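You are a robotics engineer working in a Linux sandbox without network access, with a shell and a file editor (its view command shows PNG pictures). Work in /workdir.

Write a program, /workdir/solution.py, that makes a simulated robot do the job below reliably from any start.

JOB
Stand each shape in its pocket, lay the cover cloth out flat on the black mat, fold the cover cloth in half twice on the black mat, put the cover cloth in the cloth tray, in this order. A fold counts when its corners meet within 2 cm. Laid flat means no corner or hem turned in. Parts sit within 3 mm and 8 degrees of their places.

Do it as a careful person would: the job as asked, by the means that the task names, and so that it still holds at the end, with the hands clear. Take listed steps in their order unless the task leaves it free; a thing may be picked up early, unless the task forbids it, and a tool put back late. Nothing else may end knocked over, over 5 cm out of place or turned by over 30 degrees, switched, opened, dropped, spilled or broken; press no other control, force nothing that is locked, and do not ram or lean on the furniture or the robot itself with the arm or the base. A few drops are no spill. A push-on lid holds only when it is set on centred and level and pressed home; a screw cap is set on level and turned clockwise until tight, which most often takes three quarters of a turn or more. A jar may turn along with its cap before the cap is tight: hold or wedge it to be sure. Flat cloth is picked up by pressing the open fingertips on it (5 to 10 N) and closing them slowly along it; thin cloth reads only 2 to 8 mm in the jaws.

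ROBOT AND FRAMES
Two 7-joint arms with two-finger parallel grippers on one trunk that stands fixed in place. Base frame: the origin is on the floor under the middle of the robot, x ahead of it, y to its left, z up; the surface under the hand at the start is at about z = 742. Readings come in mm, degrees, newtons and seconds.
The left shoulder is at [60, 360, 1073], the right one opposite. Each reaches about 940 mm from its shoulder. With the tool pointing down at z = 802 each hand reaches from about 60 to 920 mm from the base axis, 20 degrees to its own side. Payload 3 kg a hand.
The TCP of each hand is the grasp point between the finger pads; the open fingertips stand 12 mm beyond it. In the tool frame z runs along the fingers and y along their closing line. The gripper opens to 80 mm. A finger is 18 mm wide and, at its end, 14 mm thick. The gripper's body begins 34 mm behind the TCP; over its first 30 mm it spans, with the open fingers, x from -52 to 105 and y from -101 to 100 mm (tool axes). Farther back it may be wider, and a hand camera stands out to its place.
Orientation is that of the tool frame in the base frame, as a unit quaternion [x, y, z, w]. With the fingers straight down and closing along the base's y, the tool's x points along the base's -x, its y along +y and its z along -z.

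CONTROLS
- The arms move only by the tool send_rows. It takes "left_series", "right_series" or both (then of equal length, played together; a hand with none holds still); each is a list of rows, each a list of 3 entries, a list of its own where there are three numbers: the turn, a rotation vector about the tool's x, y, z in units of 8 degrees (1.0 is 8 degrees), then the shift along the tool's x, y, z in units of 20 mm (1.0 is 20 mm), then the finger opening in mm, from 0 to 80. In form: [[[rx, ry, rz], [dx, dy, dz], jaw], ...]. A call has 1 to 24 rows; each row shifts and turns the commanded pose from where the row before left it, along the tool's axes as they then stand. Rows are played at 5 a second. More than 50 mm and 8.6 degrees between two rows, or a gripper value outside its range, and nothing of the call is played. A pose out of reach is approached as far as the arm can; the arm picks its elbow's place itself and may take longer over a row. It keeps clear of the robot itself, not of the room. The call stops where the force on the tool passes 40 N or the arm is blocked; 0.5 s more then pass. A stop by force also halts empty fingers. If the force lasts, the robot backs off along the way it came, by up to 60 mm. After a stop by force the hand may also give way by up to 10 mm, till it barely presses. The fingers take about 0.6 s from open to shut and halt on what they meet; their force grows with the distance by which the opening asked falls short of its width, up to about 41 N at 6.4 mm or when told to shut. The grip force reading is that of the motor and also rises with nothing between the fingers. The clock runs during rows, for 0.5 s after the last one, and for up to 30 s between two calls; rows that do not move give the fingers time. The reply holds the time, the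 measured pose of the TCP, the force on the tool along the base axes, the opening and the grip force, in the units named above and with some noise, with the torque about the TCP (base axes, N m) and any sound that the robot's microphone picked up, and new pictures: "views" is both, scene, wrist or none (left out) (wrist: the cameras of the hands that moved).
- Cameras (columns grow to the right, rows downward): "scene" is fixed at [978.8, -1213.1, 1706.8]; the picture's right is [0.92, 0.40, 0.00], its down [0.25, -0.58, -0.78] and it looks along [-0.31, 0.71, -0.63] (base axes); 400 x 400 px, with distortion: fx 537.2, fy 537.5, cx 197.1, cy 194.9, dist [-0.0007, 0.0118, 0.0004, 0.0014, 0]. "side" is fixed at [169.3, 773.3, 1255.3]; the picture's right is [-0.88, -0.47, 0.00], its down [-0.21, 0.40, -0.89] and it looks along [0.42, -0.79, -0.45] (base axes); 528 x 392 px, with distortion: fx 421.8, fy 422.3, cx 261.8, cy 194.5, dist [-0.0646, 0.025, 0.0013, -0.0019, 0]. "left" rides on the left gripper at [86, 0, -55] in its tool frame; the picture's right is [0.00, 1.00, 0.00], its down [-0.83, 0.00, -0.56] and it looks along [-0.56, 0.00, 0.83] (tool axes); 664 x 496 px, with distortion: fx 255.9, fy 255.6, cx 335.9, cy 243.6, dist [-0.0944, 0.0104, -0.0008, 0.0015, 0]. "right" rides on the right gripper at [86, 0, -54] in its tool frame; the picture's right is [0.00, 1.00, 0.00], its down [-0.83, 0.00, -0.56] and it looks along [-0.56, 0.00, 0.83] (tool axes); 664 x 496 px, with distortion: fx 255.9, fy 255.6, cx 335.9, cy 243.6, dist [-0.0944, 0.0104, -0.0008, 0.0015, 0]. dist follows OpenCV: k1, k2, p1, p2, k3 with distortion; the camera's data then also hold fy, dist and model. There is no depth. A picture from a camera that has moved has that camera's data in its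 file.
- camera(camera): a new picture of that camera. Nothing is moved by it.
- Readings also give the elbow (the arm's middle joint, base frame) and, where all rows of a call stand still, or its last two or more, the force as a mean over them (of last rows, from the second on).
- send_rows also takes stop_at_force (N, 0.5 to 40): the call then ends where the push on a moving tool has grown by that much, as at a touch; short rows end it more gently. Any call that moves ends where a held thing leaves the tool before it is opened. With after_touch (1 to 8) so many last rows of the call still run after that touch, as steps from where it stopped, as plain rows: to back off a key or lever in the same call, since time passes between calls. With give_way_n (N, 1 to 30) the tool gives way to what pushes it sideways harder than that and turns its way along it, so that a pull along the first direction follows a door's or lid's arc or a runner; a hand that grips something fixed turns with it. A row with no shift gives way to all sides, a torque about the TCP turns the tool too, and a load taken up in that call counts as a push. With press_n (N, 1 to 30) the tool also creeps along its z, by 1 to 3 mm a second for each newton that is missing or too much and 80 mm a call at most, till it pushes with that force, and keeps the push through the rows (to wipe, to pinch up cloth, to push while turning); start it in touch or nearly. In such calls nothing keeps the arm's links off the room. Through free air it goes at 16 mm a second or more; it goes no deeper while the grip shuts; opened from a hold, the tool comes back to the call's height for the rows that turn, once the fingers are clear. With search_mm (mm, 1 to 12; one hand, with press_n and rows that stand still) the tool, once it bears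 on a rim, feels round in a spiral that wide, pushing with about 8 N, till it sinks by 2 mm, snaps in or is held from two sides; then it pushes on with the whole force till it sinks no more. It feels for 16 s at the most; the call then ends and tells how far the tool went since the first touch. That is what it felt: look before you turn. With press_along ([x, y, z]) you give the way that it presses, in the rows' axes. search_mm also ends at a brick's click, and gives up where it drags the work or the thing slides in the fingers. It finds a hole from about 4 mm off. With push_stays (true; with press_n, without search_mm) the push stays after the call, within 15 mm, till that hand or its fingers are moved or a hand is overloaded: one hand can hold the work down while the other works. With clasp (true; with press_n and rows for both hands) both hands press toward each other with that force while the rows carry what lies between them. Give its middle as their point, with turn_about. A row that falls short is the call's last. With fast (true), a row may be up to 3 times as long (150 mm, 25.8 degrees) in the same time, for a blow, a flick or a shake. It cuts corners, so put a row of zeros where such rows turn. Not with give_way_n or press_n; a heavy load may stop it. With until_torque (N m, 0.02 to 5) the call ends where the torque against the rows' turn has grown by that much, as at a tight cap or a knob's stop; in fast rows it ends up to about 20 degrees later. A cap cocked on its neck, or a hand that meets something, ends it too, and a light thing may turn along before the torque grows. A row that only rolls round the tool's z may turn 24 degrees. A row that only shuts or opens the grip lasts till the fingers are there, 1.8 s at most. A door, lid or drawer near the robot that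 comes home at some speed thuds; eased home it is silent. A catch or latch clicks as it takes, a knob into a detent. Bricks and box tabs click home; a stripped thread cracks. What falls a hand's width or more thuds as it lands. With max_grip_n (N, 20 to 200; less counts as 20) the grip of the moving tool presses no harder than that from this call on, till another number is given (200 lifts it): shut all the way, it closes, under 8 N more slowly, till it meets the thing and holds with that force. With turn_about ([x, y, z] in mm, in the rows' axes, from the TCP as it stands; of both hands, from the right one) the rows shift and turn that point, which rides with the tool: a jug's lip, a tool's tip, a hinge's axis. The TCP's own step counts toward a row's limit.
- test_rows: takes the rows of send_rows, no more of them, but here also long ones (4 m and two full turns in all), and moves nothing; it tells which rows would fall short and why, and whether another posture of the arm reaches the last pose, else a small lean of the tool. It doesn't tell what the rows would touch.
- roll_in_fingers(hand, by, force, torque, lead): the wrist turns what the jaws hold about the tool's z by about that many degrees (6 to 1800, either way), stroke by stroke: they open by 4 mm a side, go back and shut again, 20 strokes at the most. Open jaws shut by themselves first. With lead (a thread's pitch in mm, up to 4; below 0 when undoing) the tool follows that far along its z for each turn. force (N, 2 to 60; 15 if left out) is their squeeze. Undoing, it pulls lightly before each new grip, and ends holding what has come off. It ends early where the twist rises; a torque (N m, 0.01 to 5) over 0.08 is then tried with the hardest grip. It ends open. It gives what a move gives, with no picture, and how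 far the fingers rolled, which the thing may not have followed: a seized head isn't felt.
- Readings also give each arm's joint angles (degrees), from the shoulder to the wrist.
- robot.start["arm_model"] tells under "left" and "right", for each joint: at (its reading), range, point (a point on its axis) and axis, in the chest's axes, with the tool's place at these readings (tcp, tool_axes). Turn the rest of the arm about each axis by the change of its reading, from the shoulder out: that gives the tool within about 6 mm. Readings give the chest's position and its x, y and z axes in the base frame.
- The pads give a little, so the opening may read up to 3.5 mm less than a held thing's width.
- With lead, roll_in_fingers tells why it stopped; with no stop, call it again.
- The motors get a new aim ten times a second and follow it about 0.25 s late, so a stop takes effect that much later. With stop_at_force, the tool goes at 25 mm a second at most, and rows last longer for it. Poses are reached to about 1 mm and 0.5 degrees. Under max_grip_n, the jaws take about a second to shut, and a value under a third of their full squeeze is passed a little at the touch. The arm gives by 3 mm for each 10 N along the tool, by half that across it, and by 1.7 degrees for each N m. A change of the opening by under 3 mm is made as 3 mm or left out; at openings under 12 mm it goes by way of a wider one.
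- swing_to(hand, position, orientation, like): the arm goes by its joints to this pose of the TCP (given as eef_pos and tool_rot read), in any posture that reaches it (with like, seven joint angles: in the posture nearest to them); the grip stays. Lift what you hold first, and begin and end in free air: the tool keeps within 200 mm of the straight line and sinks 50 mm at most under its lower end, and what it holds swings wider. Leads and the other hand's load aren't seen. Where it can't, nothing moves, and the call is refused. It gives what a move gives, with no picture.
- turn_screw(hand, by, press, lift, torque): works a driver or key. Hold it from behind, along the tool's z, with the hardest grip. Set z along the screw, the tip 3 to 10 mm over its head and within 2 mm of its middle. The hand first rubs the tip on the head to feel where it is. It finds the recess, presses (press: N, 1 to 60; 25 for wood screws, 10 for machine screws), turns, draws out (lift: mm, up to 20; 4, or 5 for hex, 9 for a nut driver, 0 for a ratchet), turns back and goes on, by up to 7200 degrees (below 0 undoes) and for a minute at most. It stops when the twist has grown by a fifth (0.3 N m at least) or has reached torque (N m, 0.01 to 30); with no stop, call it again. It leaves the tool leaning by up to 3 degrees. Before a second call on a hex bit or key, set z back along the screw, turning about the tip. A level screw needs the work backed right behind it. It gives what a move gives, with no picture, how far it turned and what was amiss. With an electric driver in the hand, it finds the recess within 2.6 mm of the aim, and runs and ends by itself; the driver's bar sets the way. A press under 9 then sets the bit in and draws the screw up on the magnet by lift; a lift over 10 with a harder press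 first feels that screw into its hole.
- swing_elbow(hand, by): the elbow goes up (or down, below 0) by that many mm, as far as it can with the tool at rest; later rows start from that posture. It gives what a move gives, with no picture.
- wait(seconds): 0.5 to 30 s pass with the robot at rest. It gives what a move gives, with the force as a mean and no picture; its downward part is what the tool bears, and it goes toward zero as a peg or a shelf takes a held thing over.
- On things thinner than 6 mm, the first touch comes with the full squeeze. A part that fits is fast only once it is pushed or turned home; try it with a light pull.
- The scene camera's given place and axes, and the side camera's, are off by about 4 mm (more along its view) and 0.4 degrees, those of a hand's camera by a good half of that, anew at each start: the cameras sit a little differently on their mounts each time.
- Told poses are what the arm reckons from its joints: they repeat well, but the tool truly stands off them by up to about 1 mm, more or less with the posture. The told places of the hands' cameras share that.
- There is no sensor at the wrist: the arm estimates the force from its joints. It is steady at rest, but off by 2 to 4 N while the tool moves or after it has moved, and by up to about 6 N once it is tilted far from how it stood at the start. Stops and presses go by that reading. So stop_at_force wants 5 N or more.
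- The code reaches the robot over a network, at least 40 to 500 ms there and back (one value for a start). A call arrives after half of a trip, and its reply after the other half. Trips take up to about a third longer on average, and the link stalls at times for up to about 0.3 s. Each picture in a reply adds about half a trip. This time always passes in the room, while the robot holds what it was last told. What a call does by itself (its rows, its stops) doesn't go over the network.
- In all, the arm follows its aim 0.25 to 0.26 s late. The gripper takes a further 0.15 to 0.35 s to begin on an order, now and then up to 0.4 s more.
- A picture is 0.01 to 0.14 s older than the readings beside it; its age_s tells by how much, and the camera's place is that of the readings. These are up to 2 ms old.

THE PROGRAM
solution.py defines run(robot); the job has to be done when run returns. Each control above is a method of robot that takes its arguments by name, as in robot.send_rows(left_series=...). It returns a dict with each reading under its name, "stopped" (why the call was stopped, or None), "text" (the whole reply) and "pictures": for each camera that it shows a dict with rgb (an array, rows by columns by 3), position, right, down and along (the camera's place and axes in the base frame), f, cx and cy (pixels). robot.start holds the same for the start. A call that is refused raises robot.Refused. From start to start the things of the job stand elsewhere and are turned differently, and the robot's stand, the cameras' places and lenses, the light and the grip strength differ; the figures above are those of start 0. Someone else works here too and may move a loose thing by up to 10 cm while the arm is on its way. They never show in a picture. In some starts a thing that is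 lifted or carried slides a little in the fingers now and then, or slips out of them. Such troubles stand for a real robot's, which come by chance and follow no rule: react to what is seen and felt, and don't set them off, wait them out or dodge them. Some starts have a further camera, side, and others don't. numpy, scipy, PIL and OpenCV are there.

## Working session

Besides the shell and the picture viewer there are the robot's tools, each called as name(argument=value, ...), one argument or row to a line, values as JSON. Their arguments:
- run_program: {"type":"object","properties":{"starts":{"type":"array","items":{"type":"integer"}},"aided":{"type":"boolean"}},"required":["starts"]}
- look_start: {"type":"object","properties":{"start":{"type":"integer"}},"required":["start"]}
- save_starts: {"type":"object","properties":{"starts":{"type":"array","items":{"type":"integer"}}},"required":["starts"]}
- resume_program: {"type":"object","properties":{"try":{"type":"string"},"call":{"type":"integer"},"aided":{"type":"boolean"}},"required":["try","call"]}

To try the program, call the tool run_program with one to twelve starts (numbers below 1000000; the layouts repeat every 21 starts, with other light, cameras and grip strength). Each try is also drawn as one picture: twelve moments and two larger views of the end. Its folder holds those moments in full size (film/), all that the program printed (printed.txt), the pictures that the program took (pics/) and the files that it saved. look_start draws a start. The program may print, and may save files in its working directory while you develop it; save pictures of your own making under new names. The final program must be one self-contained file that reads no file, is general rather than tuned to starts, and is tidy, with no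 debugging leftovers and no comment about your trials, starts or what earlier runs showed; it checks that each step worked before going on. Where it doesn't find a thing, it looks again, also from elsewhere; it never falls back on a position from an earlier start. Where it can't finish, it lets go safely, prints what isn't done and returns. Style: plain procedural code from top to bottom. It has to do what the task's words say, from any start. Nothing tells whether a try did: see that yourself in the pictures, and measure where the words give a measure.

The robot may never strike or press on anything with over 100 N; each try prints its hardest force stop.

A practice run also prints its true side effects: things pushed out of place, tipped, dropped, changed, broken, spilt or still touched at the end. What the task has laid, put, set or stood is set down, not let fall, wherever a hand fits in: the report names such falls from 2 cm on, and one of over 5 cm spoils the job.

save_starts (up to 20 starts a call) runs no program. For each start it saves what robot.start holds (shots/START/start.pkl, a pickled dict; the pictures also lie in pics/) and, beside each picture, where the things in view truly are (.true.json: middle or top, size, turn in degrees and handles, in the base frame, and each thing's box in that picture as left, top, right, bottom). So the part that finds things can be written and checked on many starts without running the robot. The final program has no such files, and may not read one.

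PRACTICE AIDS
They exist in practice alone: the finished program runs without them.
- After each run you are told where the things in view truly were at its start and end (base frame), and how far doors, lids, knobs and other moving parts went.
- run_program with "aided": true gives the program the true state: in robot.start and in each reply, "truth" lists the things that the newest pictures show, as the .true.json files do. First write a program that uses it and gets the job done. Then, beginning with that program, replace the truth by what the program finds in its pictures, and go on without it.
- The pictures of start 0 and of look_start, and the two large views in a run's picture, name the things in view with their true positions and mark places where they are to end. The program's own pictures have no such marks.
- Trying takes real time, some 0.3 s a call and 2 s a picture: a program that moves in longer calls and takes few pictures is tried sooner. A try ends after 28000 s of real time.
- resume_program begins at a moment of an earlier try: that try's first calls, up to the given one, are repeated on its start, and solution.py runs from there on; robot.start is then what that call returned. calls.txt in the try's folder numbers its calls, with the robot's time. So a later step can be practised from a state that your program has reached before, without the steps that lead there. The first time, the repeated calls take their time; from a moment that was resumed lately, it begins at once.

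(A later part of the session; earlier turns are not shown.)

```bash
cd /workdir && ls -la src dev && cat src/a_base.py
```

```text
dev:
total 272
drwxr-xr-x  2 agent agent  4096 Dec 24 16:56 .
drwxr-xr-x 10 agent agent  4096 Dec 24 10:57 ..
-rw-r--r--  1 agent agent  2789 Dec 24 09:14 base0.py
-rw-r--r--  1 agent agent  6125 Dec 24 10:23 base1.py
-rwxr-xr-x  1 agent agent   447 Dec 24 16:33 both.sh
-rwxr-xr-x  1 agent agent   297 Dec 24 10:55 build.sh
-rw-r--r--  1 agent agent 19001 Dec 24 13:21 c_cloth_splay.py
-rwxr-xr-x  1 agent agent   453 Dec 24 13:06 cl.sh
-rw-r--r--  1 agent agent  1387 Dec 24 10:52 colstat.py
-rw-r--r--  1 agent agent   353 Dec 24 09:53 crop.py
-rwxr-xr-x  1 agent agent   245 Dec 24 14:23 cs.sh
-rw-r--r--  1 agent agent  1456 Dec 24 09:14 e1.py
-rw-r--r--  1 agent agent   555 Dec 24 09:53 e10.py
-rw-r--r--  1 agent agent  1283 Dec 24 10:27 e11.py
-rw-r--r--  1 agent agent  1166 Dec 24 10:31 e12.py
-rw-r--r--  1 agent agent   457 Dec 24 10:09 e13.py
-rw-r--r--  1 agent agent   665 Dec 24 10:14 e14.py
-rw-r--r--  1 agent agent  2292 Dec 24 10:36 e15.py
-rw-r--r--  1 agent agent  2136 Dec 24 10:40 e16.py
-rw-r--r--  1 agent agent  1251 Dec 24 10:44 e17.py
-rw-r--r--  1 agent agent  3494 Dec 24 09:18 e2.py
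-rw-r--r--  1 agent agent  1610 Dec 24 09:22 e3.py
-rw-r--r--  1 agent agent   880 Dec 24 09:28 e4.py
-rw-r--r--  1 agent agent  2773 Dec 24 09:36 e5.py
-rw-r--r--  1 agent agent  1726 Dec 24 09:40 e6.py
-rw-r--r--  1 agent agent  1000 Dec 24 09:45 e7.py
-rw-r--r--  1 agent agent  1693 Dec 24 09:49 e8.py
-rw-r--r--  1 agent agent   435 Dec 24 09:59 e9.py
-rw-r--r--  1 agent agent   481 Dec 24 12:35 ed.py
-rw-r--r--  1 agent agent  1877 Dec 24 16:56 kin.py
-rwxr-xr-x  1 agent agent   305 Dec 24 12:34 lg.sh
-rw-r--r--  1 agent agent  1206 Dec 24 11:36 m_fall.py
-rw-r--r--  1 agent agent   862 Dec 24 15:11 m_flat.py
-rw-r--r--  1 agent agent  1310 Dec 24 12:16 m_gap.py
-rw-r--r--  1 agent agent   196 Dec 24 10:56 m_shapes.py
-rw-r--r--  1 agent agent  5327 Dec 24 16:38 m_x.py
-rw-r--r--  1 agent agent   798 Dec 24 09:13 mont.py
-rw-r--r--  1 agent agent  1185 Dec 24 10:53 off.py
-rw-r--r--  1 agent agent   940 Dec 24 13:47 pin.py
-rwxr-xr-x  1 agent agent   810 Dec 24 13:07 rs.sh
-rwxr-xr-x  1 agent agent   269 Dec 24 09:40 show.sh
-rw-r--r--  1 agent agent   672 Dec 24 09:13 summ.py
-rw-r--r--  1 agent agent   857 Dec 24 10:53 t1.py
-rw-r--r--  1 agent agent  1930 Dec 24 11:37 t10.py
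-rw-r--r--  1 agent agent   705 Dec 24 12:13 t11.py
-rw-r--r--  1 agent agent   517 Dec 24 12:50 t12.py
-rw-r--r--  1 agent agent   621 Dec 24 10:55 t2.py
-rw-r--r--  1 agent agent   473 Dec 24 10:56 t3.py
-rw-r--r--  1 agent agent   172 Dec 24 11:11 t4.py
-rw-r--r--  1 agent agent   241 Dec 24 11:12 t5.py
-rw-r--r--  1 agent agent  1939 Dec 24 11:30 t6.py
-rw-r--r--  1 agent agent   991 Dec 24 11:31 t7.py
-rw-r--r--  1 agent agent   962 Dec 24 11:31 t8.py
-rw-r--r--  1 agent agent   563 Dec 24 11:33 t9.py
-rw-r--r--  1 agent agent  1998 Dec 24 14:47 v1.py
-rw-r--r--  1 agent agent   961 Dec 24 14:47 v2.py
-rw-r--r--  1 agent agent   586 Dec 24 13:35 v3.py
-rw-r--r--  1 agent agent   824 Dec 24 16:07 v4.py
-rw-r--r--  1 agent agent   279 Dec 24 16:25 v5.py
-rw-r--r--  1 agent agent   797 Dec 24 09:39 vis.py
-rw-r--r--  1 agent agent  5046 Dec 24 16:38 x_lib.py

src:
total 88
drwxr-xr-x  2 agent agent  4096 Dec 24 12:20 .
drwxr-xr-x 10 agent agent  4096 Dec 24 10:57 ..
-rw-r--r--  1 agent agent 20097 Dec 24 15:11 a_base.py
-rw-r--r--  1 agent agent 32585 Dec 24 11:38 b_shapes.py
-rw-r--r--  1 agent agent 22721 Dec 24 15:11 c_cloth.py
-rw-r--r--  1 agent agent    85 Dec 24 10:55 z_main.py
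"""Stands eight shapes in their pockets, lays the cloth flat, folds it twice and puts it in the tray.

Lengths are in mm and angles in degrees, in the base frame. A pose is the array
[x, y, z, yaw, lean_x, lean_y, jaw]: yaw is the heading in which the hand's camera faces, and lean is
how far the fingers point away from straight down, as a vector in the plane of the table.
"""
import itertools

import cv2
import numpy as np
from scipy.optimize import least_squares
from scipy.spatial.transform import Rotation
import time, pickle, traceback  #D

HANDS = ("left", "right")
SIDE = {"left": 1.0, "right": -1.0}
OTHER = {"left": "right", "right": "left"}
TABLE_Z = 740.0
MAT_Z = 742.0
MAT_HALF = 218.0
GRID_LINES = np.arange(-180, 181, 40.0)

READINGS = {}                                       # the robot's latest readings
ASKED_JAW = {}                                      # the opening last asked of each hand
MOUNT = {hand: np.zeros(6) for hand in HANDS}       # turn and shift of each camera on its mount
PLACES = {}                                         # where things were last seen


class Trouble(Exception):
    """A step did not work out."""


DEV = {'t0': time.time(), 'n': 0}  #D
def log(*a):  #D
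    if 'file' not in DEV: DEV['file'] = open('log.txt', 'w'); np.set_printoptions(precision=1, suppress=True, linewidth=250)  #D
    print('%6.1f %4d #%d' % (READINGS.get('t', 0), time.time() - DEV['t0'], DEV['n'] - 1), *[str(x).replace('\n', '') for x in a], file=DEV['file'], flush=True)  #D
def truth(name):  #D
    return next((t for t in READINGS.get('truth') or [] if t['name'] == name), {})  #D
# ---------------------------------------------------------------- geometry

def norm(vector):
    return float(np.linalg.norm(vector))


def unit(vector):
    return np.asarray(vector, float) / max(norm(vector), 1e-9)


def wrap(angle, period=360.0):
    return (angle + period / 2) % period - period / 2


def heading(vector):
    return float(np.degrees(np.arctan2(vector[1], vector[0])))


def toward(angle):
    return np.stack([np.cos(np.radians(angle)), np.sin(np.radians(angle))], -1)


def placed(points, place):
    """Points of a thing's own plane, with the thing at place = (x, y, yaw)."""
    return np.asarray(points, float) @ np.array([toward(place[2]), toward(place[2] + 90)]) + place[:2]


def at_height(points, z):
    points = np.asarray(points, float)
    return np.concatenate([points, np.full(points.shape[:-1] + (1,), z)], -1)


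def rectangle(half_x, half_y):
    return np.array([[half_x, half_y], [-half_x, half_y], [-half_x, -half_y], [half_x, -half_y]], float)


def hull(points):
    points = np.asarray(points, float)
    return points[cv2.convexHull(points.astype(np.float32), returnPoints=False)[:, 0]]


def ring_points(ring, count):
    """So many points, evenly spread along a closed line."""
    ring = np.vstack([ring, ring[:1]])
    way = np.append(0, np.cumsum(np.linalg.norm(np.diff(ring, axis=0), axis=1)))
    stops = np.linspace(0, way[-1], count, endpoint=False)
    return np.column_stack([np.interp(stops, way, values) for values in ring.T])


def side_normals(polygon):
    """Outward normals of the sides of a counter-clockwise polygon."""
    sides = np.roll(polygon, -1, 0) - polygon
    return sides[:, ::-1] * [1, -1] / np.linalg.norm(sides, axis=1, keepdims=True)


def along_sides(polygon, spacing):
    """Points spread along a polygon's sides, and their outward normals."""
    points, normals = [], []
    for start, end, normal in zip(polygon, np.roll(polygon, -1, 0), side_normals(polygon)):
        count = max(1, round(norm(end - start) / spacing))
        points += [start + (end - start) * (k + 0.5) / count for k in range(count)]
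        normals += [normal] * count
    return np.array(points), np.array(normals)


def gap_between(first, second):
    """The room between two convex polygons; below zero where they overlap."""
    ways = np.vstack([side_normals(first), -side_normals(second)]).T
    return float(((second @ ways).min(0) - (first @ ways).max(0)).max())


# ---------------------------------------------------------------- moving

def pose(xy, z, yaw=0.0, lean=(0, 0), jaw=np.nan):
    return np.array([xy[0], xy[1], z, yaw, lean[0], lean[1], jaw], float)


def shifted(start, by=(0, 0), z=None, up=0.0, jaw=np.nan):
    return pose(start[:2] + by, (start[2] if z is None else z) + up, start[3], start[4:6], jaw)


def lean_matrix(lean):
    return Rotation.from_rotvec([lean[1], -lean[0], 0], degrees=True).as_matrix()


def tool_axes(target):
    spin = Rotation.from_euler("z", target[3], degrees=True).as_matrix()
    return lean_matrix(target[4:6]) @ spin @ np.diag([-1.0, 1.0, -1.0])


def shoulder(hand):
    return np.array([60.0, 360.0 * SIDE[hand], 1073.0])


def outward(hand, xy):
    return unit(np.asarray(xy[:2]) - shoulder(hand)[:2])


def easy_yaw(hand, xy):
    """The yaw in the middle of the wrist's range at this place."""
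    return heading(outward(hand, xy)) - 45 * SIDE[hand]


def wrist_yaw(hand, yaw, xy):
    """The yaw within the wrist's range that comes nearest to this heading."""
    middle = easy_yaw(hand, xy)
    return middle + float(np.clip(wrap(yaw - middle), -150, 150))


def spare_reach(hand, target):
    """How much farther the arm could stretch at this pose."""
    fingers = tool_axes(target)[:, 2]
    arm = target[:3] - 207 * fingers - shoulder(hand)
    along = arm @ fingers
    return 712 - float(np.hypot(along, norm(arm - along * fingers) - 88))


def within_reach(hand, target):
    """The pose, drawn toward the shoulder as far as need be."""
    while spare_reach(hand, target) < 25:
        target = shifted(target, -10 * outward(hand, target), jaw=target[6])
    return target


def note(reply):
    READINGS.update(reply)
    DEV['n'] += 1  #D
    return reply


def where(hand):
    axes = Rotation.from_quat(READINGS[hand + "_tool_rot"]).as_matrix()
    position = READINGS[hand + "_eef_pos"]
    lean = unit(axes[:2, 2]) * np.degrees(np.arccos(np.clip(-axes[2, 2], -1, 1)))
    yaw = heading(-(lean_matrix(lean).T @ axes)[:2, 0])
    by_joint = heading(outward(hand, position)) + SIDE[hand] * READINGS[hand + "_joint angles"][6]
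    return pose(position, position[2], by_joint + wrap(yaw - by_joint), lean, ASKED_JAW.get(hand, opening(hand)))


def opening(hand):
    return float(np.clip(READINGS[hand + "_grip_width"], 0, 80))


def move(robot, paths, step=45.0, **options):
    """Leads each hand through its poses, the hands in step with each other. Tells whether all arrived."""
    paths = {hand: np.vstack([where(hand), path]) for hand, path in paths.items()}
    turn_step = 22.0 if options.get("fast") else 7.8
    rows = {hand: [] for hand in paths}
    for leg in range(1, len(next(iter(paths.values())))):
        changes = [path[leg] - path[leg - 1] for path in paths.values()]
        count = int(max(max(norm(change[:3]) / step, norm(change[3:6] * [1, 1.15, 1.15]) / turn_step)
                        for change in changes)) + 1
        for hand, path in paths.items():
            if np.isnan(path[leg, 6]):
                path[leg, 6] = path[leg - 1, 6]
            between = np.linspace(path[leg - 1], path[leg], count + 1)
            for before, after in zip(between, between[1:]):
                to_tool = tool_axes(before).T
                turn = Rotation.from_matrix(to_tool @ tool_axes(after)).as_rotvec(degrees=True)
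                shift = to_tool @ (after[:3] - before[:3])
                rows[hand].append([(turn / 8).tolist(), (shift / 20).tolist(), float(path[leg, 6])])
    for first in range(0, len(next(iter(rows.values()))), 24):
        series = {hand + "_series": rows[hand][first:first + 24] for hand in paths}
        if note(robot.send_rows(**series, **options))["stopped"]:
            log('   stopped:', READINGS['stopped'][:120])  #D
            break
    ASKED_JAW.update({hand: path[-1, 6] for hand, path in paths.items()})
    misses = [where(hand) - path[-1] for hand, path in paths.items()]
    for (h, w), m in zip(paths.items(), misses): log('  mv', h[0], np.round(w[-1]).astype(int).tolist(), 'err', m[:6], 'F', READINGS[h + '_wrist_force'], 'w', opening(h), READINGS[h + '_grip_force'], 'q', np.round(READINGS[h + '_joint angles']).astype(int).tolist(), READINGS['text'].split('chest axes')[1].partition('\n')[2][:300], READINGS['text'][:200] if norm(m[:3]) > 8 and not READINGS['stopped'] else '')  #D
    return not READINGS["stopped"] and all(norm(miss[:3]) < 8 and norm(miss[3:6]) < 4 for miss in misses)


def go(robot, paths, step=45.0, **options):
    """A move that has to arrive; if it merely fell short, it is given a second go."""
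    ends = {hand: np.atleast_2d(path)[-1] for hand, path in paths.items()}
    if not move(robot, paths, step, **options) and (READINGS["stopped"] or not move(robot, ends, step, **options)):
        raise Trouble("a hand did not get to its place")


def travel(robot, hand, target):
    """Takes a hand through free air, rising first and sinking last; by its joints if need be."""
    start = where(hand)
    top = max(start[2], target[2])
    path = [shifted(start, z=min(top, max(start[2], 850))), shifted(target, z=min(top, max(target[2], 850))), target]
    if move(robot, {hand: path}) or move(robot, {hand: [shifted(where(hand), z=path[0][2])] + path[1:]}):
        return
    try:
        note(robot.swing_to(hand=hand, position=path[1][:3].tolist(),
                            orientation=Rotation.from_matrix(tool_axes(target)).as_quat().tolist()))
    except robot.Refused as refusal:
        raise Trouble("a hand cannot get to its place") from refusal
    log('SWUNG', hand, where(hand))  #D
    last = target.copy()
    last[3] = where(hand)[3] + wrap(target[3] - where(hand)[3])
    go(robot, {hand: last})


def hold_still(robot, hands, jaws, **options):
    """Rows that only set the fingers' opening."""
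    rows = [[[0, 0, 0], [0, 0, 0], float(jaw)] for jaw in jaws]
    note(robot.send_rows(**{hand + "_series": rows for hand in hands}, **options))
    ASKED_JAW.update({hand: float(jaws[-1]) for hand in hands})
    for h in hands: log('  jaw', h[0], jaws, READINGS[h + '_eef_pos'], 'F', READINGS[h + '_wrist_force'], 'w', opening(h), READINGS[h + '_grip_force'], READINGS['stopped'] or '', READINGS['text'].split('chest axes')[1].partition('\n')[2][:300])  #D


def straighten_arm(robot, hand):
    """Brings an elbow that has wandered back up, with the hand in free air."""
    joints = list(READINGS[hand + "_joint angles"])
    if max(abs(joints[0]), abs(joints[2])) > 45:
        try:
            note(robot.swing_to(hand=hand, position=READINGS[hand + "_eef_pos"], orientation=READINGS[hand + "_tool_rot"],
                                like=[10, 20, 5, joints[3], 0, 60, joints[6]]))
        except robot.Refused:
            print(f"The {hand} arm keeps its posture.")
        log('ELBOW', hand, joints, READINGS[hand + "_joint angles"])  #D


def stand_aside(robot, hand):
    rest = pose((430, 430 * SIDE[hand]), 1000)
    if norm((where(hand) - rest)[:3]) > 30:
        travel(robot, hand, rest)


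# ---------------------------------------------------------------- seeing

def camera_frame(picture, mount=None):
    """The camera's place and its axes (right, down, along), set right by how it sits on its mount."""
    mount = MOUNT[picture["hand"]] if mount is None else mount
    axes = np.array([picture["right"], picture["down"], picture["along"]], float).T
    return picture["position"] + axes @ mount[3:], axes @ Rotation.from_rotvec(mount[:3], degrees=True).as_matrix()


def to_rays(picture, points, mount=None):
    """Points of the room as the pinhole camera sees them, at unit depth."""
    origin, axes = camera_frame(picture, mount)
    local = (points - origin) @ axes
    return local[..., :2] / np.maximum(local[..., 2:], 1e-3)


def to_pixels(picture, points):
    x, y = np.moveaxis(np.clip(to_rays(picture, points), -4, 4), -1, 0)
    k1, k2, p1, p2, k3 = picture["dist"]
    r = x * x + y * y
    gain = 1 + r * (k1 + r * (k2 + r * k3))
    return np.stack([picture["cx"] + picture["f"] * (x * gain + 2 * p1 * x * y + p2 * (r + 2 * x * x)),
                     picture["cy"] + picture["fy"] * (y * gain + 2 * p2 * x * y + p1 * (r + 2 * y * y))], -1)


def pixel_rays(picture, pixels):
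    lens = np.array([[picture["f"], 0, picture["cx"]], [0, picture["fy"], picture["cy"]], [0, 0, 1]])
    return cv2.undistortPointsIter(np.asarray(pixels, float).reshape(-1, 1, 2), lens, np.array(picture["dist"], float),
                                   None, None, (cv2.TERM_CRITERIA_COUNT, 25, 0))[:, 0]


def onto_plane(picture, rays, z, mount=None):
    origin, axes = camera_frame(picture, mount)
    ways = at_height(rays, 1.0) @ axes.T
    return origin[:2] + ways[..., :2] * (z - origin[2]) / np.minimum(ways[..., 2:], -1e-3)


def depth_at(picture, ray, z):
    return float((at_height(onto_plane(picture, ray, z), z) - picture["position"]) @ np.array(picture["along"]))


def prepare(picture, hand, tool):
    """Adds white-balanced colours, and a mask of what the hand's own gripper leaves in view."""
    picture = dict(picture, hand=hand, tool=tool, position=np.array(picture["position"], float))
    rgb = cv2.GaussianBlur(np.asarray(picture["rgb"], np.float32), (0, 0), 0.7)
    height, width = rgb.shape[:2]
    gripper_white = rgb[int(0.92 * height):int(0.98 * height), int(0.3 * width):int(0.7 * width)].mean((0, 1))
    picture["colour"] = rgb * (gripper_white.mean() / gripper_white)
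    picture["hsv"] = cv2.cvtColor(picture["colour"], cv2.COLOR_RGB2HSV)
    picture["grey"] = picture["colour"].mean(2)
    free = np.zeros((height, width), np.uint8)
    free[3:int(0.81 * height), 3:-3] = 1
    half = tool[6] / 2
    tip = [(x, y, z) for x in (-10, 10) for y in (half - 1, half + 16) for z in (17, -9)]
    link = [(x, y, z) for x in (-13, 13) for y, z in ((half + 3, -9), (half + 19, -9), (half / 2 + 8, -38), (half / 2 + 44, -34))]
    for side, part in itertools.product((-1, 1), (tip, link)):
        corners = (np.array(part) * [1, side, 1]) @ tool_axes(tool).T + tool[:3]
        cv2.fillConvexPoly(free, hull(to_pixels(picture, corners)).astype(np.int32), 0)
    picture["free"] = cv2.erode(free, np.ones((5, 5), np.uint8))
    return picture


def look(robot, hand):
    picture = note(robot.camera(camera=hand))["pictures"][hand]
    pickle.dump((picture, hand, shifted(where(hand), jaw=opening(hand)), READINGS.get('truth'), MOUNT, PLACES), open('look%03d.pkl' % (DEV['n'] - 1), 'wb'))  #D
    return prepare(picture, hand, shifted(where(hand), jaw=opening(hand)))


def sample(picture, layer, points):
    """What a layer of the picture holds at a grid of points of the room; zero outside the picture."""
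    pixels = to_pixels(picture, points).astype(np.float32)
    return cv2.remap(np.asarray(layer, np.float32), pixels[..., 0], pixels[..., 1], cv2.INTER_LINEAR)


def floor_grid(low, high, cell, z):
    """The points of a level map whose rows run along x and whose columns run along y."""
    xs, ys = np.arange(low[0], high[0], cell), np.arange(low[1], high[1], cell)
    return at_height(np.stack(np.meshgrid(xs, ys, indexing="ij"), -1), z)


def disc(radius):
    return cv2.getStructuringElement(cv2.MORPH_ELLIPSE, (2 * radius + 1, 2 * radius + 1))


def colour_mask(picture, colour):
    hue, hue_range, least_saturation = colour
    hsv = picture["hsv"]
    return ((abs(wrap(hsv[..., 0] - hue)) < hue_range) & (hsv[..., 1] > least_saturation)
            & (hsv[..., 1] * hsv[..., 2] > 14))


def peak_offsets(response, offsets):
    """Where each row of the response peaks, and how high."""
    rows = np.arange(len(response))
    best = np.clip(response.argmax(1), 1, len(offsets) - 2)
    before, top, after = (response[rows, best + k] for k in (-1, 0, 1))
    fraction = np.clip((after - before) / np.maximum(4 * top - 2 * before - 2 * after, 1e-6), -0.5, 0.5)
    return offsets[best] + fraction * (offsets[1] - offsets[0]), top


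# ---------------------------------------------------------------- the mat and the cameras' mounts

def mat_outline():
    return PLACES["mat"] + rectangle(MAT_HALF, MAT_HALF)


def locate_mat(pictures):
    """The middle of the dark square with light table all round it."""
    grid = floor_grid((100, -650), (1100, 450), 4.0, MAT_Z)
    dark = np.zeros(grid.shape[:2], np.float32)
    for picture in pictures:
        red = picture["colour"][..., 0]
        light = red > 0.5 * np.percentile(red[picture["free"] > 0], 92)
        dark += sample(picture, np.where(light, -1.0, 1.0) * picture["free"], grid)
    offsets = abs(np.arange(-60, 61) * 4.0)
    beyond = np.maximum.outer(offsets, offsets) - MAT_HALF
    pattern = -np.sign(beyond) * (abs(beyond) < 16)
    score = cv2.filter2D(np.clip(dark, -1, 1), -1, pattern / abs(pattern).sum(), borderType=cv2.BORDER_CONSTANT)
    log('mat score', score.max())  #D
    if score.max() < 0.45:
        raise Trouble("the mat is not to be seen")
    return grid[np.unravel_index(score.argmax(), score.shape)][:2]


def trace_grid(picture, mat, search):
    """Finds the mat's printed lines: the rays to them, their places on the mat and their normals."""
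    lines = np.array([(line, along) for line in GRID_LINES for along in np.arange(-205, 206, 10.0)])
    points = np.vstack([lines, lines[:, ::-1]])
    normals = np.repeat(np.eye(2), len(lines), 0)
    offsets = np.arange(-search - 4, search + 4.1, 0.5)
    probes = at_height(placed(points[:, None] + normals[:, None] * offsets[:, None], mat), MAT_Z)
    grey = cv2.GaussianBlur(sample(picture, picture["grey"], probes), (5, 1), 1.2)
    ridge = grey[:, 8:-8] / (np.maximum(grey[:, :-16], grey[:, 16:]) + 3)
    found, strength = peak_offsets(grey[:, 8:-8] * (ridge > 1.12), offsets[8:-8])
    plain = picture["free"] * (picture["hsv"][..., 1] * picture["hsv"][..., 2] < 16)
    seen = at_height(placed(points + normals * found[:, None], mat), MAT_Z)
    near = np.linalg.norm(seen - picture["position"], axis=1) < 1.7 * (picture["position"][2] - MAT_Z)
    good = (strength > 0) & near & (sample(picture, plain, probes).min(1) > 0.5)
    return to_rays(picture, seen[good]), points[good], normals[good]


def grid_misfit(guess, traces):
    """Guess holds the mat's place and both mounts; the mounts are expected to be only a little off."""
    mounts = dict(zip(HANDS, guess[3:].reshape(2, 6)))
    misfits = [mount / [0.25, 0.25, 0.25, 2.5, 2.5, 3.5] for mount in mounts.values()]
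    for picture, (rays, points, normals) in traces:
        seen = onto_plane(picture, rays, MAT_Z, mounts[picture["hand"]])
        misfits.append(((seen - placed(points, guess[:3])) * normals).sum(1))
    return np.concatenate(misfits)


def fit_mounts(pictures, middle):
    """Settles the mat's place and the cameras' mounts so that all pictures agree on the grid."""
    guess = np.concatenate([middle, [0], MOUNT["left"], MOUNT["right"]])
    for search in (12, 5, 2):
        traces = [(picture, trace_grid(picture, guess[:3], search)) for picture in pictures]
        guess = least_squares(grid_misfit, guess, args=(traces,), loss="soft_l1", f_scale=0.5).x
        MOUNT.update(zip(HANDS, guess[3:].reshape(2, 6)))
    log('MOUNT', np.round(guess, 2).tolist(), [len(t[1][0]) for t in traces], 'rms', np.median(abs(grid_misfit(guess, traces))), truth('black mat').get('top'))  #D
    return guess[:2]


def study_mat(robot):
    pictures = [look(robot, hand) for hand in HANDS]
    try:
        middle = locate_mat(pictures)
    except Trouble:
        for hand in HANDS:
            travel(robot, hand, pose((600, 200 * SIDE[hand] - 80), 1100, lean=(-12, 0)))
            pictures.append(look(robot, hand))
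        middle = locate_mat(pictures)
    for hand in reversed(HANDS):
        stand_aside(robot, OTHER[hand])
        for offset, yaw in (((-130, 20), 0), ((-60, 150), -80), ((0, 150), -160)):
            spot = middle + np.array(offset) * [1, SIDE[hand]]
            travel(robot, hand, pose(spot, 910, yaw * SIDE[hand]))
            pictures.append(look(robot, hand))
    PLACES["mat"] = fit_mounts(pictures, middle)
```

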